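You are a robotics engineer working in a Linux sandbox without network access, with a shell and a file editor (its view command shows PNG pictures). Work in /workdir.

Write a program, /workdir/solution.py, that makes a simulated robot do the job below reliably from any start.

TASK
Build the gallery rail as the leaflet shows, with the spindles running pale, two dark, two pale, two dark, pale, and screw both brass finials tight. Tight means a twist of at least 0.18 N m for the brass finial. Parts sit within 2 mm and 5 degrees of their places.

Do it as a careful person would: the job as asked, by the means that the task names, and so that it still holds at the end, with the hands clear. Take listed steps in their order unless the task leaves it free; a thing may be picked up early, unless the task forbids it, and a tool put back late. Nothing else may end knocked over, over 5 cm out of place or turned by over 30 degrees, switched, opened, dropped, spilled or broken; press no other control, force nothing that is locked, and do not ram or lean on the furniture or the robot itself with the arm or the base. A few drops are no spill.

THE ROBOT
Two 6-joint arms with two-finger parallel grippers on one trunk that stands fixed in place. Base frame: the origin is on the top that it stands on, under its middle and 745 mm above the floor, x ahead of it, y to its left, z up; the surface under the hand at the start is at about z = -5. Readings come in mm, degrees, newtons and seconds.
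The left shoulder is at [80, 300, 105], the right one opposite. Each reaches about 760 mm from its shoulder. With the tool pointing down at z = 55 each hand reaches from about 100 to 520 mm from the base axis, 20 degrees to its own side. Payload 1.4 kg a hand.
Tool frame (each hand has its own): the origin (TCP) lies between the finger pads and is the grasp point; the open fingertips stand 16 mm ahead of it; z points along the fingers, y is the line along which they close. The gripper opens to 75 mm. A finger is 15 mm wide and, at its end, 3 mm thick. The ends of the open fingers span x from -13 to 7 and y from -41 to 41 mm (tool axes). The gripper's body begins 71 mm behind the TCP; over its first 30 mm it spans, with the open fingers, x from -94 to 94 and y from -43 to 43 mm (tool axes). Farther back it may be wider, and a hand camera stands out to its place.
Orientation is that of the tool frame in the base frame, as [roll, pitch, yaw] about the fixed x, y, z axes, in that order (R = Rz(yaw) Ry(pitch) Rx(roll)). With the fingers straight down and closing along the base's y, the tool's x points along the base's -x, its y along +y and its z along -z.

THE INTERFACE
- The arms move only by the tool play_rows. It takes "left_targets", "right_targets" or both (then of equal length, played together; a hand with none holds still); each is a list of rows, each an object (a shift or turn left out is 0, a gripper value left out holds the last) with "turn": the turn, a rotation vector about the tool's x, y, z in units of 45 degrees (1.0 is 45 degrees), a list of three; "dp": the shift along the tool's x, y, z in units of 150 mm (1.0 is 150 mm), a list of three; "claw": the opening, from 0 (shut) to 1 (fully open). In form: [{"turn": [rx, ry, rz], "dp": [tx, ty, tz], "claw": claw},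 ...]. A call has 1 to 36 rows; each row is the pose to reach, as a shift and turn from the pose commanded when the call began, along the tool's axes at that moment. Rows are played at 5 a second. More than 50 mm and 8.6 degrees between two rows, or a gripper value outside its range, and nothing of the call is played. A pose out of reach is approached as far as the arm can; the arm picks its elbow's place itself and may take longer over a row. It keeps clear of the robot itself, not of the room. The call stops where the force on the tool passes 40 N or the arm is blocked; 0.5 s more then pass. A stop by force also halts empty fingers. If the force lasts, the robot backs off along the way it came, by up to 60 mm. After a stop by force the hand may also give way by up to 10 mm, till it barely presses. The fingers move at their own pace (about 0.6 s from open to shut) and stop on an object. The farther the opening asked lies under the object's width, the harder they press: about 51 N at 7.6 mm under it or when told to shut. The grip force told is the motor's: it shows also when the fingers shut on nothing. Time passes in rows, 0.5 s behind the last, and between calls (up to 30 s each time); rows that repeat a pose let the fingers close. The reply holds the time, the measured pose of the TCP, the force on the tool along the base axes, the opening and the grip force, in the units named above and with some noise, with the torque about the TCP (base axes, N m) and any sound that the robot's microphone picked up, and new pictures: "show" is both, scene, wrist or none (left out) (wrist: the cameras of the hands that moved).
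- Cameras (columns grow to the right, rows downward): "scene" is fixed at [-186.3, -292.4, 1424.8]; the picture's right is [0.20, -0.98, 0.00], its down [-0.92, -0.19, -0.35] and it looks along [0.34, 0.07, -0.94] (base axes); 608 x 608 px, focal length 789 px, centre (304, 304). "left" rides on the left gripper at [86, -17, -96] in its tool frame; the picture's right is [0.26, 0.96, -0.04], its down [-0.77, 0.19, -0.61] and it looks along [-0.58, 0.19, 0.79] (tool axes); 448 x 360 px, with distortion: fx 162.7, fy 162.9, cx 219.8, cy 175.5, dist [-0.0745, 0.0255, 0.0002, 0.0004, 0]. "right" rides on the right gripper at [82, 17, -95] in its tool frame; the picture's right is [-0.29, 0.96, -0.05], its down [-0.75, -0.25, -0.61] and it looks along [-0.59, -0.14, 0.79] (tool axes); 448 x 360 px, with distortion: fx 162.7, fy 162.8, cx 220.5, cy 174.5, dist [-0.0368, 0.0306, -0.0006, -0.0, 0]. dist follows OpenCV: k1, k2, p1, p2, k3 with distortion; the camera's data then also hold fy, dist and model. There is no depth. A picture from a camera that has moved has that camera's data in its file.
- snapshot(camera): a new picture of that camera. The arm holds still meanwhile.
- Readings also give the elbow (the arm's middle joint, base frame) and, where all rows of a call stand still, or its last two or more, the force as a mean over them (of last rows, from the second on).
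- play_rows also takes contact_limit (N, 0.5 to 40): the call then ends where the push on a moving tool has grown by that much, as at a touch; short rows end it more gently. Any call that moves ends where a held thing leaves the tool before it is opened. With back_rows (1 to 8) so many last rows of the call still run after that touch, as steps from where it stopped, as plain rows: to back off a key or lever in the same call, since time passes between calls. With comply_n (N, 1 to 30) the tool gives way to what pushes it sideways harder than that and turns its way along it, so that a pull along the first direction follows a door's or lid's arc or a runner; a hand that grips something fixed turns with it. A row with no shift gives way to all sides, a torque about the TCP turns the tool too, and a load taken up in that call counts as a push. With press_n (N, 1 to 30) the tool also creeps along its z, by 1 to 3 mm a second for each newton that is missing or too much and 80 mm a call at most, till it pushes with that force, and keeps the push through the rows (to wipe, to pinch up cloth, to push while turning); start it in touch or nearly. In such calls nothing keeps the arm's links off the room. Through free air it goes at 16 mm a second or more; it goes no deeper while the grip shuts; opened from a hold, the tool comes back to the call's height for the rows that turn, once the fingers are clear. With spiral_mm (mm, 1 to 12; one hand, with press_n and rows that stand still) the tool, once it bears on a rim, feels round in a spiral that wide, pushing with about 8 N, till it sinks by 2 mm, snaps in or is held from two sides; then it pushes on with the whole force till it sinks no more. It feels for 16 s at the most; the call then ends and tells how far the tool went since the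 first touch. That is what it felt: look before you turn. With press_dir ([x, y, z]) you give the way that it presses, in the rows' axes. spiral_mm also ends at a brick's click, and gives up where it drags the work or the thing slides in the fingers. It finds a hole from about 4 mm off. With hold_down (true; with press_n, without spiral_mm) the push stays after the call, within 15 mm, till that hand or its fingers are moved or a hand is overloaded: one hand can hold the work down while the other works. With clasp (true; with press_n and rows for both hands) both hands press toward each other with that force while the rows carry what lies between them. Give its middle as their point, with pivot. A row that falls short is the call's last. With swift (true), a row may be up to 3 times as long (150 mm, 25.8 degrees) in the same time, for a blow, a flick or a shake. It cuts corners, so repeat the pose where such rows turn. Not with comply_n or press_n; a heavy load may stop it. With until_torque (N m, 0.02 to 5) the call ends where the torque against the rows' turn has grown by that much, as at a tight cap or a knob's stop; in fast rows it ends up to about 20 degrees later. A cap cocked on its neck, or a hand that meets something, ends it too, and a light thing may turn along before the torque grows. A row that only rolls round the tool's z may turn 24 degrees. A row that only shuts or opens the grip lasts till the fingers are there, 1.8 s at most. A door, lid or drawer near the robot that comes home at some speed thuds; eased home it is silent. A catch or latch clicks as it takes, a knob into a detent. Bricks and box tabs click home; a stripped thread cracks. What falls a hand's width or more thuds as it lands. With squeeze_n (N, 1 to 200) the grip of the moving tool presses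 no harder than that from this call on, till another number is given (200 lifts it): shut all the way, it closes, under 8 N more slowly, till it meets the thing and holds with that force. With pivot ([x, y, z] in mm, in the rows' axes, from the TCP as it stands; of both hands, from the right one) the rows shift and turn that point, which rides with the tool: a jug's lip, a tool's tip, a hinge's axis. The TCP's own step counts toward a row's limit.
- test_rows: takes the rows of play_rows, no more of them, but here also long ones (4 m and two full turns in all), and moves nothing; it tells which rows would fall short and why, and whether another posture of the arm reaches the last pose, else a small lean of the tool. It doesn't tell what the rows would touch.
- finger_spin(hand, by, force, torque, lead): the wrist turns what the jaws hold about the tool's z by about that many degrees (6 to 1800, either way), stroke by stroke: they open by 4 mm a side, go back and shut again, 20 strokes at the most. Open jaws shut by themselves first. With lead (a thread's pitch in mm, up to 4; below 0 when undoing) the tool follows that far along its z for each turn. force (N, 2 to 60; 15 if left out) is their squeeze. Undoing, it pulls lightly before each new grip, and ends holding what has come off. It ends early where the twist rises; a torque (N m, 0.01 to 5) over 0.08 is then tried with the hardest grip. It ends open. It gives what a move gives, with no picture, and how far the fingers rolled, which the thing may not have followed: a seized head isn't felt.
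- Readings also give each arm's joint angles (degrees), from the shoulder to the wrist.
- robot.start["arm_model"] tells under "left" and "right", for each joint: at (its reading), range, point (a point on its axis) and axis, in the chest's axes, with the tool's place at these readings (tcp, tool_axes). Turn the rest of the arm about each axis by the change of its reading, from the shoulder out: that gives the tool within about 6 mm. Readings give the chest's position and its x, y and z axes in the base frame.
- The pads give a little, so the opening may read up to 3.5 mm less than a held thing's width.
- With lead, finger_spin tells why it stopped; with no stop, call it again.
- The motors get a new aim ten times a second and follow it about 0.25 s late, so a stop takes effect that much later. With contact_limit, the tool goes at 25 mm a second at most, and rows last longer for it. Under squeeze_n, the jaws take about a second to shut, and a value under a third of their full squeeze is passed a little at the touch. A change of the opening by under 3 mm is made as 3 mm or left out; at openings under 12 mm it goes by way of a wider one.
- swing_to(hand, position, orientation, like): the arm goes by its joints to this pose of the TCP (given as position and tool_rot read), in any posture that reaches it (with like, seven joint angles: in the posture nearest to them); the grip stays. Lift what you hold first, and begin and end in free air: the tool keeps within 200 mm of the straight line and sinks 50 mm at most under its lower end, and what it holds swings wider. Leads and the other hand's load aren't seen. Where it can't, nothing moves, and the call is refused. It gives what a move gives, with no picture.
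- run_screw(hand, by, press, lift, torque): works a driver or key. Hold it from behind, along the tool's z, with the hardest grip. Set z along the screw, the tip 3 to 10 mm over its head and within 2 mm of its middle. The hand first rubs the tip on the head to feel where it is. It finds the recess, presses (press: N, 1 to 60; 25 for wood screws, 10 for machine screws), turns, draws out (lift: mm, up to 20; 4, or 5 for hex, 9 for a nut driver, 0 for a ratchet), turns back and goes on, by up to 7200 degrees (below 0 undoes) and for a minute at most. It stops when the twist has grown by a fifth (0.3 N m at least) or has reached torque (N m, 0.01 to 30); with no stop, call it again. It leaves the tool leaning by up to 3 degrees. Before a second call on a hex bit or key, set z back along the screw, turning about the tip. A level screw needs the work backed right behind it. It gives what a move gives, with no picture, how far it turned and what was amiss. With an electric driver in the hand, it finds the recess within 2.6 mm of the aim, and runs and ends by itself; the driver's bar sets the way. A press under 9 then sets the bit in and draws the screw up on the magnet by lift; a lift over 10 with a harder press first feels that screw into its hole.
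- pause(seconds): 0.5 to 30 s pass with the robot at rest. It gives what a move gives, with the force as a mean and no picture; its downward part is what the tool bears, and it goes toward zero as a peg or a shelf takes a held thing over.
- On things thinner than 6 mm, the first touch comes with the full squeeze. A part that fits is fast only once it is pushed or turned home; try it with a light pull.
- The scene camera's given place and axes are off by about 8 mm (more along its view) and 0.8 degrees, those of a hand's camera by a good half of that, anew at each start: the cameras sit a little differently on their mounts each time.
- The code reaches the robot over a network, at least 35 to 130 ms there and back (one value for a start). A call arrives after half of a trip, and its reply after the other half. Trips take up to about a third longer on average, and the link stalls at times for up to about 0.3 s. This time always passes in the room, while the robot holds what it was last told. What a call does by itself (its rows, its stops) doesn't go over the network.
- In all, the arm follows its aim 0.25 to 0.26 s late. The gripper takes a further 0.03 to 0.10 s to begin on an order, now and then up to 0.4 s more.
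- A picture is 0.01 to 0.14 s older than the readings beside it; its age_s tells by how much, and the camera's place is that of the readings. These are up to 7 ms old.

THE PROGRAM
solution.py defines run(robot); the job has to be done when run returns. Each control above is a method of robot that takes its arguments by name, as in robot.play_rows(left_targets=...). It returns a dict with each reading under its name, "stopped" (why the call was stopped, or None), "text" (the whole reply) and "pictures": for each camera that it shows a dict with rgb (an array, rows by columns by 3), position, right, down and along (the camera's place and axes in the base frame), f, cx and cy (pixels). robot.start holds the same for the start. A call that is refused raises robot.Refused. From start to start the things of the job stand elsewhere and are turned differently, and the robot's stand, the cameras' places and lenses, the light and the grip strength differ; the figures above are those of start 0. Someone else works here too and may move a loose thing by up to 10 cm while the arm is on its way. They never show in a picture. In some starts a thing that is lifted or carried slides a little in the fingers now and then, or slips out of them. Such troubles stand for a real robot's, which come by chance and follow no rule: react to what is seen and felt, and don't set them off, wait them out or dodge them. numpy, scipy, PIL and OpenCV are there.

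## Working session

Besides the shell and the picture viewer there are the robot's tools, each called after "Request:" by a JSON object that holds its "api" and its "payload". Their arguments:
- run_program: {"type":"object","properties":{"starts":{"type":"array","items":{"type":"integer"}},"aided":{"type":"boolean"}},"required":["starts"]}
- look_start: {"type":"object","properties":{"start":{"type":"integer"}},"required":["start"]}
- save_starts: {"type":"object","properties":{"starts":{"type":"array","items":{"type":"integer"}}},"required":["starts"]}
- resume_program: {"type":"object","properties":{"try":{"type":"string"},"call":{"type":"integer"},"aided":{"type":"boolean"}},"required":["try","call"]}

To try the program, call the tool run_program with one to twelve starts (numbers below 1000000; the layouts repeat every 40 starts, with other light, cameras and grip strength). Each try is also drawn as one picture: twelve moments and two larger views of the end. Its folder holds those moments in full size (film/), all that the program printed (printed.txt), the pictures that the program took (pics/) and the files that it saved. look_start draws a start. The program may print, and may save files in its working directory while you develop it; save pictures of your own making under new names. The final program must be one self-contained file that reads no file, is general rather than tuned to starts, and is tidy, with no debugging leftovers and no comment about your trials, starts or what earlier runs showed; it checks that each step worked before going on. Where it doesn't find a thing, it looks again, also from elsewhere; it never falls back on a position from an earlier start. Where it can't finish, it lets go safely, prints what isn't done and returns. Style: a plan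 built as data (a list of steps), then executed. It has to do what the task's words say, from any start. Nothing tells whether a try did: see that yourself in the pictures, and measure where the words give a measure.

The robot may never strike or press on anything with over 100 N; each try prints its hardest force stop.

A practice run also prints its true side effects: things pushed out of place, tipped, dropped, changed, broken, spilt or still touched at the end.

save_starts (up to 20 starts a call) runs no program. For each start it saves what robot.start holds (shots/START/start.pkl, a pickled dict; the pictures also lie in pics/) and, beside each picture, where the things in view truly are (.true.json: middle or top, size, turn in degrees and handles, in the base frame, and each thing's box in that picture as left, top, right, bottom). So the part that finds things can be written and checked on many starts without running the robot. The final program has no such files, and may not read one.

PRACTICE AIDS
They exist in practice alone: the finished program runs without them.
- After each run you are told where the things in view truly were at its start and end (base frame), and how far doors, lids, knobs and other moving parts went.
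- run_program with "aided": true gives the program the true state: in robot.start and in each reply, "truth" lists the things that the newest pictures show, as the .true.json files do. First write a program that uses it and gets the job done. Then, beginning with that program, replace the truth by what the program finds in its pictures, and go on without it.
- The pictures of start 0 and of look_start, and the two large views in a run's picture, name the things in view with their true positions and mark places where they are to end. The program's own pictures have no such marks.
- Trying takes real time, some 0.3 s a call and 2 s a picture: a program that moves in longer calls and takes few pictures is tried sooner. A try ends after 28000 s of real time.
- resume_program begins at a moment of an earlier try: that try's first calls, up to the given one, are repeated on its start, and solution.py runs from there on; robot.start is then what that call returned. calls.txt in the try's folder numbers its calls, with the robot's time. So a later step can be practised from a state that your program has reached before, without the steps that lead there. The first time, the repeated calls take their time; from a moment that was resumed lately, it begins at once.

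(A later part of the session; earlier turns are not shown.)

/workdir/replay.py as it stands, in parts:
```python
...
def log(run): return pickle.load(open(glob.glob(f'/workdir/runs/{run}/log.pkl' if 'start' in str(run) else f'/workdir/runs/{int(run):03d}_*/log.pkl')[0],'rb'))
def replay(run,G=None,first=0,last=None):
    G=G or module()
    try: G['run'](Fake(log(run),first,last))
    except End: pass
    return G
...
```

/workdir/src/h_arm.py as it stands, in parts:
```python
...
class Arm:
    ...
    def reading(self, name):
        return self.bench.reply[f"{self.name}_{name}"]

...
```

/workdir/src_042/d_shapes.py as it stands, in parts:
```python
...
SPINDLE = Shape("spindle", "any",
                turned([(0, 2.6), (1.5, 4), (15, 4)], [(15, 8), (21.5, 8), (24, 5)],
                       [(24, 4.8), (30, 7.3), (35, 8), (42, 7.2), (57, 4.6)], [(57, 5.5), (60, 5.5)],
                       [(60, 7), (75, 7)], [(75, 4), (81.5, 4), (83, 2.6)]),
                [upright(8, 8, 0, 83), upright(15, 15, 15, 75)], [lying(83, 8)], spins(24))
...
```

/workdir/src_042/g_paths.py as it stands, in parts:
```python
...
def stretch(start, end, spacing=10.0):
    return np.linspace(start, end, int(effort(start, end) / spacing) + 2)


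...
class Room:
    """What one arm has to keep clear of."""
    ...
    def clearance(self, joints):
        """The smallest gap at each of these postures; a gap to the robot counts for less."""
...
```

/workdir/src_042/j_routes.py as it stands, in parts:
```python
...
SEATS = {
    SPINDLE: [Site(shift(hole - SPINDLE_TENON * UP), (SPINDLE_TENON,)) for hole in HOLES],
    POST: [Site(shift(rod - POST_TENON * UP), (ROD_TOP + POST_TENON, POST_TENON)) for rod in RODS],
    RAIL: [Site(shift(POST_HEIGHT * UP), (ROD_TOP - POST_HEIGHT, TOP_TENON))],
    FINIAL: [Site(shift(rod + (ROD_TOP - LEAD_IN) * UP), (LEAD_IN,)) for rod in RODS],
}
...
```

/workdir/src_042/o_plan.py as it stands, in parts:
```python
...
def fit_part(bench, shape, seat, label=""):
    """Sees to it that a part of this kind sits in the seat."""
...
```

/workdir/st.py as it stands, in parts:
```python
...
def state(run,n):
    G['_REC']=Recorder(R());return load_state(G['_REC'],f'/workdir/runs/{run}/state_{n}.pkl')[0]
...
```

```bash
cd /workdir && cat src/h_arm.py; cat st.py; ./tr 045_start70 60 110 | head -70
```

```text
# ----------------------------------------------------------------------------- the robot at work

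ROW_SHIFT, ROW_TURN, MOST_ROWS = 44.0, 7.6, 36
LAG_SHARE = np.array([0.6, 0.6, 0.3])
OUT_OF_REACH = "out of reach"
PARKED = np.array([-70.0, 0, 88, 84, 90, 0])


class Bench:
    """The robot and what is known of the things before it.  Poses are in the board's frame."""

    def __init__(self, robot):
        self.robot, self.reply = robot, robot.start
        self.arms = [Arm(self, name) for name in SIDES]
        self.calibration = Calibration({arm.side: arm.field.frame for arm in self.arms})
        self.things, self.views, self.scene = [], [], None
        self.board_found = False
        self.floor = PARTS_TOP      # how low the arms may go; the table, once the parts are known

    def call(self, control, **arguments):
        try:
            self.reply = getattr(self.robot, control)(**arguments)
        except self.robot.Refused as refusal:
            raise Trouble(f"the robot refused a move ({refusal})") from refusal
        return self.reply

    def base(self):
        return inverse(self.calibration.board())

    def but(self, *things):
        return [thing for thing in self.things if thing not in things]

    def all_of(self, *shapes):
        return [thing for thing in self.things if thing.shape in shapes]

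    def near(self, point):
        return [thing for thing in self.things if min(part.distance(point) for part in thing.boxes()) < 15]

    def loads(self):
        return [Thing(arm.held.shape, arm.load_frame()) for arm in self.arms if arm.held]

    @contextmanager
    def imagined(self, added=(), without=()):
        """Lets things count as there, or as not there, for a while."""
        self.things = self.but(*without) + list(added)
        try:
            yield
        finally:
            self.things = self.but(*added) + list(without)

    def blank_robot(self, view, own=None):
        """Marks the pixels that the robot fills."""
        pieces = [part.moved(self.base()).corners() for part in FOOT_PLATES]
        balls = [move_balls(self.base(), TRUNK_BALLS)]
        for arm in self.arms:
            if arm is own:
                tool = view.frame @ inverse(self.calibration.mount(arm.side))
                pieces += [place(tool, piece) for piece in hand_outlines(arm.opening)]
            balls.append(arm_balls(arm.side, arm.stand(), arm.true(arm.joints), arm.balls()[:0 if arm is own else None]))
        view.blind |= view.mask(pieces, margin=3 if self.calibration.knows(own) else 8)
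        view.blind |= view.mask([], np.vstack(balls), margin=3)


class Arm:
    def __init__(self, bench, name):
        self.bench, self.name, self.side = bench, name, SIDES[name]
        self.trim = np.zeros(6)     # the joints' play, as last seen
        self.held = self.grip = self.first_grip = None
        self.watched = None         # the point of the other hand's work that it has its camera on
        self.command = self.read_tool()
        picture = bench.robot.start["pictures"][name]
        self.field = View(picture, inverse(self.command) @ camera_pose(picture))    # what its camera takes in well
        self.field.blind = ndimage.maximum_filter(self.field.blind, 41) | self.field.mask(hand_outlines(FULL_OPENING), margin=10)

    @property
    def other(self):
        return next(arm for arm in self.bench.arms if arm is not self)

    def reading(self, name):
        return self.bench.reply[f"{self.name}_{name}"]

    def read_tool(self):
        return pose(Rotation.from_euler("xyz", self.reading("tool_rot"), degrees=True).as_matrix(), self.reading("position"))

    @property
    def joints(self):
        joints = joints_for(self.side, self.read_tool())
        return joints if np.isfinite(joints).all() else np.delete(self.reading("joint angles"), 2)

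    @property
    def opening(self):
        return self.reading("gripper_width")

    def true(self, joints):
        return true_joints(self.side, joints, self.bench.calibration.errors(self.side)) + self.trim

    def stand(self):
        return self.bench.base() @ footing(self.side, self.bench.calibration.errors(self.side))

    def tool(self, joints=None):
        """Where the tool truly is at these readings."""
        return self.stand() @ tool_pose(self.side, self.true(self.joints if joints is None else joints))

    def short_of(self, tool):
        return norm(origin(self.tool()) - origin(tool))

    def posture(self, tools):
        """The readings at which the tool truly is at these poses."""
        wanted = joints_for(self.side, inverse(self.stand()) @ tools)
        known = np.isfinite(wanted).all(-1, keepdims=True)
        wanted = joints = np.where(known, wanted, JOINT_LOW - 90)
        for _ in range(2):
            joints = joints + wanted - self.true(joints)
        return joints

    def balls(self, opening=None, load=None):
        """Balls that cover the hand and a load, which is a shape and its frame in the tool's."""
        balls = hand_balls(self.side, self.opening if opening is None else opening)
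        return balls if load is None else np.vstack([balls, move_balls(load[1], load[0].balls)])

    def load(self):
        return self.held and (self.held.shape, self.grip)

    def load_frame(self):
        return self.tool() @ self.grip

    def room(self, opening=None, load=None, without=(), alone=True):
        """What this arm has to keep clear of; alone, it takes the other arm to be parked."""
        base, other = self.bench.base(), self.other
        boxes = [part for thing in self.bench.but(*without) for part in thing.boxes()]
        boxes += [Box(base @ plate.frame, plate.half + 28) for plate in FOOT_PLATES]
        rest = arm_balls(other.side, base, PARKED if alone else other.joints, other.balls(load=other.load()))
        return Room(self.side, self.stand(), self.balls(opening, load), boxes,
                    np.vstack([move_balls(base, TRUNK_BALLS), rest[rest[:, 3] > 8]]), self.bench.floor)

    def play(self, tools, opening=None, **options):
        """Plays one row for each pose; tells why the robot stopped early, if it did."""
        rows = [{"turn": list(step[:3] / 45), "dp": list(step[3:] / 150)} for step in difference(self.command, tools)]
        if opening is not None:
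            rows = [dict(row, claw=float(np.clip(opening / FULL_OPENING, 0, 1))) for row in rows]
        self.command = self.read_tool()
        reply = self.bench.call("play_rows", **{f"{self.name}_targets": rows}, **options)
        stopped = reply["stopped"] or (OUT_OF_REACH if OUT_OF_REACH in reply["text"] else None)
        self.command = self.read_tool() if stopped else tools[-1]
        report(reply, self)  # dev
        if self.held and self.opening < self.held.shape.size.min() / 2 - 1:
            thing, self.held = self.held, None
            thing.frame = self.load_frame()
            self.bench.things = self.bench.but(thing) + [thing]
            raise Trouble(f"the {thing.shape.name} slipped out of the fingers")
        return stopped

    def follow(self, path, speed=1.0, opening=None, **options):
        """Moves along postures that lie close together, at a share of the top speed, working off part of the lag."""
        lag = origin(self.read_tool()) - origin(self.command)
        self.command = shift(lag * LAG_SHARE) @ self.command
        self.command = self.command @ pose(rotation(difference(self.command, self.read_tool())[:3] * LAG_SHARE[2]))
        tools = np.concatenate([[self.command], tool_pose(self.side, path)])
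        steps = difference(tools[:-1], tools[1:])
        clock = np.maximum(norm(steps[:, :3]) / ROW_TURN, norm(steps[:, 3:]) / ROW_SHIFT)
        clock = np.cumsum(np.append(clock[0] * speed, clock[1:] / speed))
        ticks = np.linspace(0, clock[-1], int(clock[-1]) + 2)[1:]
        tools = tool_pose(self.side, np.column_stack([np.interp(ticks, clock, column) for column in path.T]))
        for first in range(0, len(tools), MOST_ROWS):
            if stopped := self.play(tools[first:first + MOST_ROWS], opening, **options):
                return stopped
        return None

    def line(self, target, speed=0.4, partly=False, **options):
        """Takes the tool straight to a pose or, partly, as far toward it as the arm reaches."""
        start = self.tool()
        step = difference(start, target)
        path = self.posture(blend(start, target, np.linspace(0, 1, int(max(norm(step[:3]), norm(step[3:]) / 4)) + 2)))
        reached = np.append(((path < JOINT_LOW - 3) | (path > JOINT_HIGH + 3)).any(-1), True).argmax()
        if reached < len(path) and not partly:
            raise Trouble(f"the {self.name} arm does not reach that far")
        return self.follow(path[:reached], speed, **options) if reached > 1 else None

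    def settle(self, target, within=0.6, tries=4):
        """Works off what the joints' friction leaves between the tool and a pose, sideways above all."""
        for _ in range(tries):
            if norm((origin(self.tool()) - origin(target)) * (1, 1, 0.25)) < within:
                return
            self.line(target)

    def sink(self, depth, force, stir=0.0):
        """Moves down, in circles of so many mm, until it is that deep or meets that force."""
        steps = np.linspace(0, -depth, min(int(abs(depth) / (0.8 if stir else 2)) + 2, MOST_ROWS))[1:, None]
        tools = shift(steps * self.stand()[2, :3] + stir * np.resize(circle(8), (len(steps), 3))) @ self.command
        return self.play(tools, contact_limit=force)

    def relax(self):
        """Takes the strain off whatever the hand presses on."""
        step = difference(self.command, self.read_tool())
        if norm(step) > 4:
            self.play(blend(self.command, self.read_tool(), np.linspace(0, 1, int(norm(step) / 7) + 3)[1:MOST_ROWS]))

    def travel(self, goal, opening=None, alone=True):
        """Goes to a posture through free air, after the other arm has made way."""
        if alone:
            self.other.park()
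        self.trim, self.watched = np.zeros(6), None
        for _ in range(4):
            widest = self.opening if opening is None else max(opening, self.opening)
            path = self.room(widest, self.load(), alone=False).way(self.true(self.joints), self.true(goal))
            stopped = self.follow(path + np.linspace(self.joints - path[0], goal - path[-1], len(path)), opening=opening)
            if effort(self.joints, goal) < 25:
                return
            if stopped not in (None, OUT_OF_REACH):
                raise Trouble(f"the {self.name} arm was stopped on its way ({stopped})")
            trace(self.name, "fell short", self.joints - goal)  # dev
        raise Trouble(f"the {self.name} arm does not get where it should")

    def park(self):
        if effort(self.joints, PARKED) > 30:
            self.travel(PARKED, alone=False)

    def fingers(self, opening):
        self.play(np.array([self.command] * 3), opening)

    def look(self):
        """A picture from this hand; where it shows the board, it also improves the calibration."""
        calibration = self.bench.calibration
        picture = self.bench.robot.snapshot(camera=self.name)["pictures"][self.name]
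        joints = joints_for(self.side, camera_pose(picture) @ inverse(calibration.mounts[self.side]))
        view = View(picture, self.tool(joints) @ calibration.mount(self.side), self, joints)
        self.bench.blank_robot(view, self)
        if self.bench.board_found:
            self.sight_board(view)
        seen(view)  # dev
        return view

    def sight_board(self, view):
        calibration = self.bench.calibration
        doubt = calibration.doubt(self.side, view.joints)
        view.frame = self.tool(view.joints) @ calibration.mount(self.side)
        covers = self.bench.but(*self.bench.all_of(BOARD)) + self.bench.loads()
        found = align(view, doubt, covers, widely=not calibration.knows(self))
        step = difference(AS_IS, found.frame)
        credible = found.matched >= 45 and found.share >= 0.72 and step @ np.linalg.solve(doubt, step) < 45
        view.anchored = found.share * credible
        if found.matched > 20: trace(self.name, "board", found.matched, found.share, step, step @ np.linalg.solve(doubt, step))  # dev
        if view.anchored:
            self.trim = calibration.add(Sighting(self.side, view.joints, inverse(view.frame) @ found.frame, found.information))
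            view.frame = self.tool(view.joints) @ calibration.mount(self.side)


def align(view, doubt, covers, widely=True):
    """Where the view shows the board, whose step from its expected pose has this covariance."""
    spread, prior = np.linalg.cholesky(doubt), np.linalg.inv(doubt) / 3
    if not widely or view.hidden(BOARD.inside, []).mean() > 0.85:
        return fit([view], BOARD_TOP, AS_IS, prior, covers)
    covered, holes = view.coverage(view.colour_map("warm"), BOARD, AS_IS), view.hole_map()

    def score(steps):
        frames = nudged(AS_IS, steps @ spread.T)
        return covered(frames) + view.look_up(holes, view.project(place(frames, HOLES))).mean(-1) - norm(steps) ** 2 / 200

    def fits_from(guess):
        return [fit([view], BOARD_TOP, guess, prior, moved(covers, guess), reaches)
                for reaches in ((3, 3, 2, 2), (6, 5, 4, 3, 2, 2))]

    fits = fits_from(AS_IS)
    while len(fits) < 12 and not any(each.share > 0.95 for each in fits):
        fits += fits_from(nudged(AS_IS, spread @ climb(score, RANDOM.normal(size=(500, 6)), 0.6, kept=15)[0]))
        best = max(fits, key=lambda each: each.share).frame
        fits += fits_from(best @ shift(HOLES[1] - HOLES[0])) + fits_from(best @ shift(HOLES[0] - HOLES[1]))
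    return max(fits, key=lambda each: each.share)


def moved(things, frame):
    return [Thing(thing.shape, frame @ thing.frame) for thing in things]
"""from st import *; b=state('028_start3',78)"""
from dev import *
import replay,types,sys,time
G=replay.module();globals().update({k:v for k,v in G.items() if k!='__name__'})
class Stop(Exception): pass
class R:
    start=None
    class Refused(Exception): pass
    def __getattr__(s,n):
        def f(**k): raise Stop(n)
        return f
def state(run,n):
    G['_REC']=Recorder(R());return load_state(G['_REC'],f'/workdir/runs/{run}/state_{n}.pkl')[0]
def views_at(b,run,first,last,D=None):
    """Views of the snapshots among those calls, as the present program would make them."""
    D=D or replay.log(run);out=[];n=0;keep=b.robot
    for name,k,r in D['log']:
        if isinstance(r,str): continue
        n+=1
        if name=='snapshot' and first<=n<=last:
            b.robot=types.SimpleNamespace(snapshot=lambda **k:r);G['_REC'].count=n;G['_REC'].truth=r.get('truth') or G['_REC'].truth
            if k['camera']=='scene': out.append(overview(b))
            else:
                a=b.arms[k['camera']=='right'];a.trim=np.zeros(6);out.append(a.look())
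        elif name!='snapshot': b.reply=r
        if n>=last: break
    b.robot=keep
    return out
60 found finial [296.13 -323.48 6.1] 0.0 T[0.9 6.8 -0.2]90
60 candidate post 4.12 [294.86 -480.6 -6.8]
64 found post [293.13 -478.06 31.6] 1.0 T[-1.7 7.3 0.3]0
64 candidate finial 4.07 [446.96 -646.0 -6.8]
68 found finial [451.88 -649.49 6.2] 0.0 T[-5.8 9.4 -0.2]90
68 STATE find the parts 277
68 paleness [nan nan nan nan nan nan nan nan]
70 paleness [0.66 -0.56 0.7 0.5 0.7 -0.3 -0.4 -0.7]
72 paleness [0.64 -0.54 0.6 0.6 0.6 -0.5 -0.5 -0.6]
72 STATE tell the pale spindles from the dark ones 277
72 STATE lay the finials within reach 290
72 route post 2.23 right 2 direct
74 sight post 66 0.85 [0.09 0.2 0.4 -1.2 0.2 0.6]
76 sight post 143 0.87 [0.23 0.8 0.4 1.6 -0.3 1.3]
78 gripped 23.0 [0.25 0.07 -0.1 -0.5 -0.3 0.3] T[-1.2 8.4 -1.6]0
82 REPLY left hand out of reach, approached as far as the arm can: row 34 (row 34: the arm can't take that pose from this posture; short by 5.0 mm and
82 left fell short [-201.88 -41.68 -19.8 161.7 -51.0 -151.4]
83 steadied right 1.0 rod 36 0.72 [0.14 -0.1 -0.1]
83 afresh 37 0.7 -> 45 0.82 [-0.45 1.0 -1.0 -2.1 -1.0 2.0]
83 in hand [1] 37 0.7 [-0.66 -1.46 -0.5 0.3 -0.8 0.2] T[-2.6 1.2 -1.6]1
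85 steadied right 1.0 rod 34 0.76 [0.15 -0.1 -0.1]
85 in hand [1] 40 0.71 [0.04 -0.8 2.7 0.8 -1.5 0.3] T[-2.3 1.3 -1.6]3
85 aim 0.83 [-1.15 -0.5 -2.9]
87 steadied right 1.0 rod 33 0.75 [0.1 -0.07 -0.1]
87 in hand [1] 49 0.84 [-0.24 -0.4 -0.6 0.2 0.3 0.3] T[-3.7 2.5 -1.7]3
87 aim 1.72 [1.3 -0.88 2.6]
89 steadied right 1.0 rod 33 0.72 [-0.12 0.0 0.1]
89 in hand [1] 48 0.86 [0.02 -0.7 -0.4 0.4 0.4 0.5] T[-2.6 2.6 -1.2]2
89 aim 2.34 [0.19 -0.0 0.0]
91 steadied right 0.99 rod 34 0.71 [0.1 -0.0 -0.1]
91 in hand [1] 43 0.78 [-1.68 -1.1 -1.0 -0.2 -1.8 -0.2] T[-2.3 0.9 -2.1]2
91 aim 1.91 [-0.94 0.4 1.5]
93 steadied right 1.0 rod 28 0.8 [0.04 0.03 -0.0]
93 in hand [1] 54 0.95 [0.06 -0.9 -0.1 0.3 0.2 0.3] T[-2.3 3. -1.6]2
93 PECK 0 -19.19 [1.5, 1.0, 0.9]
96 steadied right 1.0 rod 1 0.25 [0.3 -0.11 -0.3]
96 in hand [1] 46 0.85 [0.27 -1.5 -0.8 0.4 0.9 0.5] T[-1.7 3.5 -1.2]1
96 aim 1.82 [0.86 1.3 0.1]
98 steadied right 1.0 rod 2 0.5 [0.3 -0.15 -0.35]
98 in hand [1] 49 0.91 [0.24 -1.5 -0.1 0.4 0.6 0.5] T[-2.1 3.3 -0.8]1
98 aim 1.19 [0.18 1.0 -0.4]
100 steadied right 1.0 rod 2 0.67 [0.07 -0.2 -0.1]
100 in hand [1] 46 0.85 [0.28 -1.8 -0.7 0.4 0.9 0.5] T[-2.1 3.3 -0.6]1
100 aim 1.32 [0.35 1.2 0.3]
102 steadied right 1.0 rod 21 0.78 [0.02 0.2 -0.]
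102 in hand [1] 34 0.87 [-0.18 -1.9 0.2 0.6 0.4 0.5] T[-2.1 2.9 -1.2]1
102 PRESS 12 2.22 [-0.7, 0.3, 0.0]
105 steadied right 0.99 rod 13 0.62 [-0.0 0.0 0.0]
105 seated? post 48 0.76 0.83 -1.2 2.2 T[-2.8 2.5 -0.]0
105 STATE set the left post on its rod 329
105 route post 1.37 right 3 direct
105 STATE TROUBLE there is no free way for the arm 329
105 route post 2.09 right 2 direct
105 STATE TROUBLE there is no free way for the arm 329
105 route post 3.89 right 1 direct
105 STATE TROUBLE there is no free way for the arm 329
105 route post 4.37 right 3 direct
105 STATE TROUBLE there is no free way for the arm 329
105 route post 5.09 right 2 direct
105 STATE TROUBLE there is no free way for the arm 329
105 route post 6.23 right 5 direct
105 STATE TROUBLE there is no free way for the arm 329
105 route post 6.63 right 6 direct
105 STATE TROUBLE there is no free way for the arm 329
105 real 334 cpu 95 MB 329
```

View /workdir/runs/045_start70/film.png

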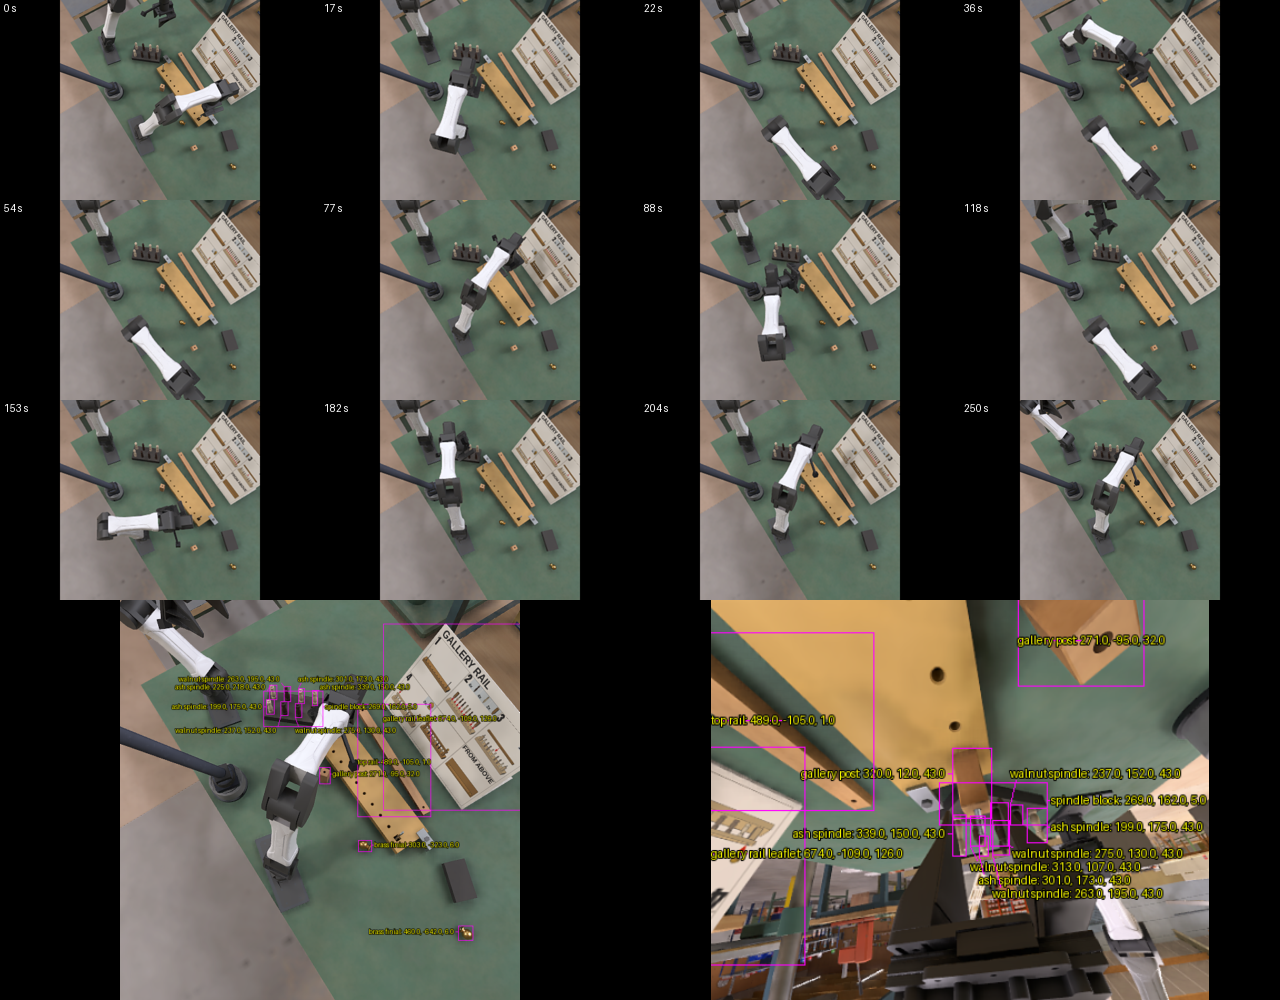

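```bash
cd /workdir && cat cl.py replay.py; cat src/k_sight.py; grep -E "^\[8[0-3] " runs/045_start70/trace.txt | cut -c1-900
```

```text
"""cl.py run first last: readings per call"""
import sys,pickle,numpy as np,replay
np.set_printoptions(suppress=True,precision=1,linewidth=200)
D=replay.log(sys.argv[1]);n=0
for name,k,r in D['log']:
    if isinstance(r,str): continue
    n+=1
    if int(sys.argv[2])<=n<=int(sys.argv[3]) and name=='play_rows':
        s='left' if 'left_targets' in k else 'right';rows=k[s+'_targets']
        print(n,s[0],len(rows),np.array(rows[-1]['dp'])*150,r[s+'_position'],r[s+'_contact_force'],r[s+'_gripper_width'],np.round(r[s+'_joint angles']).astype(int),(r['stopped'] or '')[:40])
"""replay(run_dir) runs solution.py against the recorded replies"""
import os,sys,types,pickle,glob
os.environ['REPLAY']='1'
class End(BaseException): pass
class Fake:
    class Refused(Exception): pass
    def __init__(s,D,first=0,last=None): s.start=D['start'];s.log=D['log'][:last];s.i=first
    def __getattr__(s,name):
        def call(**kw):
            if s.i>=len(s.log): raise End()
            n,k,r=s.log[s.i];s.i+=1
            if n!=name: print('DIVERGED',s.i,n,name);raise End()
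            if isinstance(r,str): raise s.Refused(r)
            return r
        return call
def module():
    m=types.ModuleType('sol');sys.modules['sol']=m
    exec(compile(open('/workdir/solution.py').read(),'/workdir/solution.py','exec'),m.__dict__);return m.__dict__
def log(run): return pickle.load(open(glob.glob(f'/workdir/runs/{run}/log.pkl' if 'start' in str(run) else f'/workdir/runs/{int(run):03d}_*/log.pkl')[0],'rb'))
def replay(run,G=None,first=0,last=None):
    G=G or module()
    try: G['run'](Fake(log(run),first,last))
    except End: pass
    return G
if __name__=='__main__': replay(sys.argv[1])

# ----------------------------------------------------------------------------- keeping an eye on things

HELD_SHARE, HOVER, HOME = 0.45, 5.0, 3.2


def sight_resting(bench, views, thing):
    """Refines where a thing rests; tells whether it is there at all."""
    broadside = norm(np.cross(unit(views[-1].eye - thing.middle()), thing.frame[:3, 2])) ** 2
    priors = {RAIL: looseness((0.5, 0.3, 1.5), (0.5, 4, 1.5)),
              FINIAL: looseness((0.5, 0.5, 0.2 + 6 * broadside ** 2), (1.5 + 2.5 * broadside, 4, 1))}
    prior = priors.get(thing.shape, looseness((0.5, 0.5, 6), (3.5, 3.5, 1)))
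    level = flat([*thing.middle()[:2], TABLE, heading(thing.frame)])
    stance = inverse(level) @ thing.frame
    found = best_fit(views, thing.shape, level, prior, bench.but(thing), stance, starts=10)
    trace("sight", thing.shape.name, found.matched, found.share, difference(level, found.frame))  # dev
    if found.share > thing.least_share():
        thing.frame = found.frame @ stance
    return found.share > thing.least_share()


def height(shape, frame, seat):
    """How far the higher end of a thing at this pose is above a seat."""
    tips = HANDLING[shape].tips
    return (place(frame, tips) - place(seat, tips))[:, 2].max()


def sight_seated(bench, views, thing, seat):
    """Tells whether a thing shows in a seat or, clearly better, stuck above it; notes which."""
    shape, covers = thing.shape, bench.but(thing, *bench.all_of(ROD))
    turns = (1.5, 1.5, 0.3) if shape is RAIL else 1
    found = replace(fit(views, shape, seat, looseness(0.4, 0.8), covers, (3, 2, 2)), frame=seat)
    stuck = best_fit(views, shape, shift(UP) @ seat, looseness(turns, (0.7, 0.7, 7)), covers, starts=10)
    trace("seated?", shape.name, found.matched, found.share, stuck.share, height(shape, stuck.frame, seat), height(shape, thing.frame, seat), true_place(bench, shape, seat))  # dev
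    margin = 0.12 if height(shape, thing.frame, seat) < HOME else 0.04
    if shape is not FINIAL and height(shape, stuck.frame, seat) > HOME and stuck.share > found.share + margin:
        found = stuck
    if shows := found.share > 0.75 * thing.least_share():
        thing.frame = found.frame
    return shows


def steadied(bench, view, near):
    """The view, set right across its line of sight by the rod and the post near a point."""
    spot, spread = shift(near), 0.5 if view.anchored else 2.0
    frame, prior = spot, looseness(0.02, spread) + steadfast(near - view.eye)
    for thing in bench.all_of(POST) + bench.all_of(ROD):
        if norm((origin(thing.frame) - near)[:2]) < 30 and not thing.doubtful:
            covers = bench.but(thing, *bench.all_of(ROD, BOARD)) + bench.loads()
            found = fit([view], thing.shape, frame, prior, covers + [Thing(BOARD, shift(-2 * UP))], stance=inverse(spot) @ thing.frame)
            trace("steadied", view.arm.name, view.anchored, thing.shape.name, found.matched, found.share, origin(found.frame) - near)  # dev
            if found.matched > 7 and found.share > 0.6:
                frame, prior, spread = found.frame, prior + found.information, 0.5
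    view.frame, view.slack = spot @ inverse(frame) @ view.frame, spread * view.focal / norm(near - view.eye)
    return view


def pictures_of_work(arm):
    """A picture from the hand, and one from the other hand if that is watching."""
    views = [steadied(arm.bench, arm.look(), origin(arm.load_frame() if arm.held else arm.tool()))]
    if arm.other.watched is None:
        views[0].slack = 0.01
    else:
        views.append(steadied(arm.bench, arm.other.look(), arm.other.watched))
    return views


def slid(tool, other):
    """That part of the step between two tool poses which the shut fingers leave a thing free to make."""
    return nudged(AS_IS, difference(tool, other) * (0, 1, 0, 1, 0, 1))


def sight_held(arm, afresh=False):
    """Refines how the held thing sits in the fingers, and looks further if it may have slid in them."""
    views, shape = pictures_of_work(arm), arm.held.shape
    tool, covers = arm.tool(views[0].joints), arm.bench.but(*arm.bench.all_of(ROD))
    if shape is FINIAL and views[0].eye[2] < origin(tool)[2] + 15:
        views = views[-1:]          # brass does not stand out against the room
    unseen = steadfast(place(arm.grip, [shape.middle])[0] - origin(inverse(tool) @ views[0].frame)) * (len(views) == 1)
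    turns = np.array({FINIAL: (0.3, 0.5, 0.3), RAIL: (0.15, 1, 2)}.get(shape, (0.8, 1, 2)))
    found = fit(views, shape, tool, looseness(turns, 1.5) + unseen, covers, stance=arm.first_grip)
    if found.in_sight > 10 and (afresh or found.share < 0.7):
        turns += {FINIAL: 0, RAIL: (0, 3, 0)}.get(shape, (1.2, 3, 0.5))
        slipped = looseness(turns, (10 if shape is RAIL and len(views) > 1 else 5, 1.5, 5))
        other = best_fit(views, shape, tool, slipped + unseen / 40, covers, arm.first_grip)
        trace("   afresh", found.matched, found.share, "->", other.matched, other.share, difference(tool, other.frame))  # dev
        least = 0.62 if arm.other.watched is None else HELD_SHARE
        if other.share > max(least, found.share + (-0.04 if afresh and len(views) > 1 else 0.15)):
            slip = slid(tool, other.frame)
            arm.first_grip, found = slip @ arm.first_grip, replace(other, frame=other.frame @ inverse(slip))
    if found.share > HELD_SHARE:
        arm.grip = inverse(tool) @ found.frame @ arm.first_grip
    trace("in hand", [int(view.anchored > 0) for view in views], found.matched, found.share, difference(tool, found.frame), true_place(arm.bench, shape, arm.load_frame()))  # dev
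    return found.share > HELD_SHARE or found.in_sight <= 10


def watch(arm, seat, mouth):
    """Has the other hand watch the held thing go to its seat, from a side that tells most and is new."""
    bench, watcher, shape = arm.bench, arm.other, arm.held.shape
    hovering, tool = shift((mouth + HOVER) * UP) @ seat, seat @ inverse(arm.grip)
    stations = np.array([hovering @ inverse(arm.grip), tool, tool @ shift(-STAND_OFF * UP)])
    bodies = arm_balls(arm.side, arm.stand(), arm.true(arm.posture(stations)), arm.balls())
    room, choices = watcher.room(FULL_OPENING, alone=False), []
    room.robot = np.vstack([room.robot, bodies[bodies[..., 3] > 8]])
    balls = np.vstack([bodies[0], move_balls(bench.base(), TRUNK_BALLS)])
    own_eye, last_eye = origin(stations[0] @ arm.field.frame), origin(watcher.tool() @ watcher.field.frame)
    for tip, distances in itertools.product(place(hovering, HANDLING[shape].tips), ((150, 240), (240, 420))):
        postures, tools, eyes = viewpoints(watcher, room, tip - mouth / 4 * UP, distances, 40, 8000)
        probes = place(hovering, shape.inside)
        probes = np.vstack([probes[np.argsort(norm(probes - tip))[:30]], np.linspace(tip, tip - (mouth + 2) * 0.7 * UP, 10)])
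        merit = share_in_sight(watcher, tools, probes, bench.but(*bench.all_of(ROD)), balls) ** 2 / norm(eyes - tip)
        merit *= 0.1 + np.minimum(board_in_sight(watcher, tools, balls), 0.4)
        merit *= norm(np.cross(unit(eyes - tip), X if shape is RAIL else unit(own_eye - tip))) ** 2
        steepness = unit(eyes - tip)[:, 2]      # half from above, the rail shows its hole and has the table behind it
        merit *= 1 / (1 + ((steepness - 0.65) / 0.12) ** 4) if shape is RAIL else 1.5 - steepness
        if watcher.watched is not None:
            merit *= np.minimum(angle_between(eyes - tip, last_eye - tip), 40)
        choices += [(value, posture, tip) for value, posture in zip(merit, postures) if value > 0]
    for _, posture, tip in sorted(choices, key=lambda choice: -choice[0])[:40:13]:
        with suppress(Trouble):
            watcher.travel(posture, FULL_OPENING, alone=False)
            watcher.watched = tip
            trace("watch", len(choices), origin(watcher.tool() @ watcher.field.frame) - tip, own_eye - tip)  # dev
            return


def paleness(bench, views, spindles):
    """How much brighter than the middle of them each spindle shows, as a logarithm; NaN if it is out of sight."""
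    totals, counts = np.zeros((2, len(spindles)))
    for view in views:
        levels = np.full(len(spindles), np.nan)
        for number, spindle in enumerate(spindles):
            points = place(spindle.frame, np.arange(28, 74, 3)[:, None] * UP)
            points = points[~view.hidden(points, bench.but(spindle))]
            if len(points) >= 4:
                levels[number] = np.log(max(np.median(view.look_up(view.image[..., 0], view.project(points))), 1))
        shown = np.isfinite(levels)
        if shown.sum() > len(spindles) / 2:
            totals[shown] += levels[shown] - (levels[shown].min() + levels[shown].max()) / 2
            counts += shown
    return np.where(counts > 0, totals / np.maximum(counts, 1), np.nan)


def tell_colours(bench, views=()):
    """Labels half of the spindles as pale and half as dark; gives the pictures that it went by."""
    spindles, views = bench.all_of(SPINDLE), list(views)
    for _ in range(5):
        levels = paleness(bench, views, spindles)
        dark, pale = np.split(np.sort(levels), 2)
        trace("paleness", levels)  # dev
        if len(views) >= 2 and np.isfinite(levels).all() and pale[0] - dark[-1] > 0.2:
            for spindle, level in zip(spindles, levels):
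                spindle.label = "pale" if level >= pale[0] else "dark"
            return views
        views.append(close_view(bench, spindles, views))
    raise Trouble("the pale and the dark spindles cannot be told apart")
[82 214s] REPLY left hand out of reach, approached as far as the arm can: row 34 (row 34: the arm can't take that pose from this posture; short by 5.0 mm and 1.0 degrees)
[82 214s] left fell short [-201.88  -41.68  -19.83  161.77  -51.05 -151.4 ]
[83 214s] right board 83 1.0 [-0.18  0.12  0.03 -0.94 -1.29 -0.23] 4.33
[83 214s] steadied right 1.0 rod 36 0.72 [ 0.14 -0.16 -0.15]
[83 214s]    afresh 37 0.7 -> 45 0.82 [-0.45  1.08 -1.07 -2.1  -1.06  2.06]
[83 214s] in hand [1] 37 0.7 [-0.66 -1.46 -0.5   0.36 -0.81  0.27] T[-2.6  1.2 -1.6]1
```

```bash
cd /workdir && cat > t41.py <<'E'
from st import *
D=replay.log('045_start70');n=0
for name,k,r in D['log']:
    if isinstance(r,str): continue
    n+=1
    if 79<=n<=84 and name!='snapshot':
        print(n,name,[x for x in k if 'targets' in x],len(k.get('left_targets',[])),r['left_joint angles'],r['left_position'],r['left_tool_rot'])
b=state('045_start70',105)
for a in b.arms: print(a.name,a.joints,a.reading('joint angles'))
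E
python t41.py; ./tr 045_start67 140 160 | head -30
```

```text
79 play_rows ['right_targets'] 0 [-69.5, 0.1, 0.0, 87.9, 84.0, 90.0, 0.2] [148.8, 537.1, 193.4] [-179.9, 8.0, -110.2]
80 play_rows ['right_targets'] 0 [-69.5, 0.1, 0.0, 87.9, 84.0, 90.0, 0.2] [148.8, 537.1, 193.4] [-179.9, 8.0, -110.2]
81 play_rows ['right_targets'] 0 [-69.5, 0.1, 0.0, 87.9, 84.0, 90.0, 0.2] [148.8, 537.1, 193.4] [-179.9, 8.0, -110.2]
82 play_rows ['left_targets'] 36 [62.3, -43.7, 0.0, 76.5, 69.7, 94.1, 16.1] [127.8, 170.3, 440.8] [-130.2, 70.4, 173.4]
84 play_rows ['right_targets'] 0 [60.7, -43.7, 0.0, 76.6, 69.6, 92.6, 15.8] [128.0, 170.3, 440.9] [-130.1, 70.4, 173.5]
left [-122.46  -24.2    79.69  202.12   89.73 -164.76] [58.5, -43.7, 0.0, 76.6, 69.5, 91.2, 15.5]
right [ 43.2   17.63  88.6   57.91  66.84 -56.43] [43.2, 17.7, 0.0, 88.6, 57.9, 66.8, -56.5]
141 steadied right 1.0 rod 3 0.43 [0.01 0.5 0.4]
142 steadied left 0.99 rod 0 0.0 [0. 0. 0.]
142 in hand [1, 1] 72 0.89 [-0.46 -0.4 1.3 -0.5 0.9 1.1] T[4.3 -11. 0.7]1
142 aim 1.98 [0.21 0.0 -0.0]
144 steadied right 1.0 rod 13 0.65 [0.28 -0.0 -0.0]
145 steadied left 0.99 rod 0 0.0 [0. 0. 0.]
145 in hand [1, 1] 46 0.87 [-0.39 0.4 0.6 0.3 1.1 -1.1] T[4.5 -9.5 -1.2]0
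145 PRESS 12 0.19 [1.5, -0.4, 8.3]
149 steadied right 1.0 rod 12 0.55 [0.31 -0.0 0.0]
150 steadied left 0.99 rod 2 0.67 [0. 0. 0.]
150 seated? post 94 0.87 0.87 0.0 0.1 T[3.9 -9.1 -1.1]0
150 STATE set the right post on its rod 343
150 route spindle 2.07 right 2 direct
151 STATE TROUBLE there is no free way for the arm 343
151 route spindle 2.22 right 2 direct
151 STATE TROUBLE there is no free way for the arm 343
151 route spindle 2.7 right 2 direct
151 STATE TROUBLE there is no free way for the arm 343
151 route spindle 2.71 right 1 direct
153 sight spindle 39 0.97 [0.08 -0.2 0.9 0.3 1.6 -0.9]
155 sight spindle 73 0.99 [-0.02 -0.0 -0.3 2.4 -1.0 -0.2]
158 gripped 12.5 [0.06 0.22 0.1 -0.8 0.0 -0.4] T[5.3 -0.3 0.1]0
```

```bash
cd /workdir && cat > t41.py <<'E'
from st import *
b=state('045_start67',151)
a=b.arms[1]
print(a.joints,b.arms[0].joints)
W=Room.way
def way(s,start,goal):
    print('way',start,goal,s.clearance(np.array([start,goal])))
    global RM,SG
    RM=s;SG=start,goal
    t=time.time()
    try: r=W(s,start,goal);print('ok',len(r),time.time()-t);return r
    except Trouble: print('fail',time.time()-t);raise
Room.way=way
for t in b.things: t.wear=0
try: fit_part(b,SPINDLE,SEATS[SPINDLE][0],'pale')
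except (Trouble,Stop) as e: print(e)
p=stretch(*SG);print(RM.clearance(p).round(0))
for k in range(4):
    try: way(RM,*SG)
    except Trouble: pass
E
python t41.py
```

```text
[-40.75  -5.94 111.63  68.98  88.01 -30.51] [-68.97  -0.08  88.25  83.43  89.95   0.33]
[151 0s] route spindle 2.07 right 2 direct
way [-40.42  -5.47 111.44  67.53  86.37 -31.58] [48.97 42.15 48.11 75.22 89.13 -0.34] [14.63 20.99]
ok 153 3.092000722885132
play_rows
[15. 12. 10. 11. 14. 19. 25. 31. 37. 43. 49. 55. 61. 67. 73. 79. 81. 83. 84. 85. 86. 87. 88. 89. 91. 92. 93. 93. 94. 95. 95. 96. 97. 97. 98. 99. 98. 98. 98. 98. 98. 99. 99. 98. 98. 97. 97. 96. 96. 96. 95. 95. 94. 94.
 93. 93. 93. 92. 92. 92. 91. 91. 91. 83. 74. 65. 56. 47. 38. 31. 24. 20. 20. 21.]
way [-40.42  -5.47 111.44  67.53  86.37 -31.58] [48.97 42.15 48.11 75.22 89.13 -0.34] [14.63 20.99]
ok 153 1.5658636093139648
way [-40.42  -5.47 111.44  67.53  86.37 -31.58] [48.97 42.15 48.11 75.22 89.13 -0.34] [14.63 20.99]
ok 153 3.8670239448547363
way [-40.42  -5.47 111.44  67.53  86.37 -31.58] [48.97 42.15 48.11 75.22 89.13 -0.34] [14.63 20.99]
ok 161 3.0450069904327393
way [-40.42  -5.47 111.44  67.53  86.37 -31.58] [48.97 42.15 48.11 75.22 89.13 -0.34] [14.63 20.99]
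ok 195 1.2688236236572266
```

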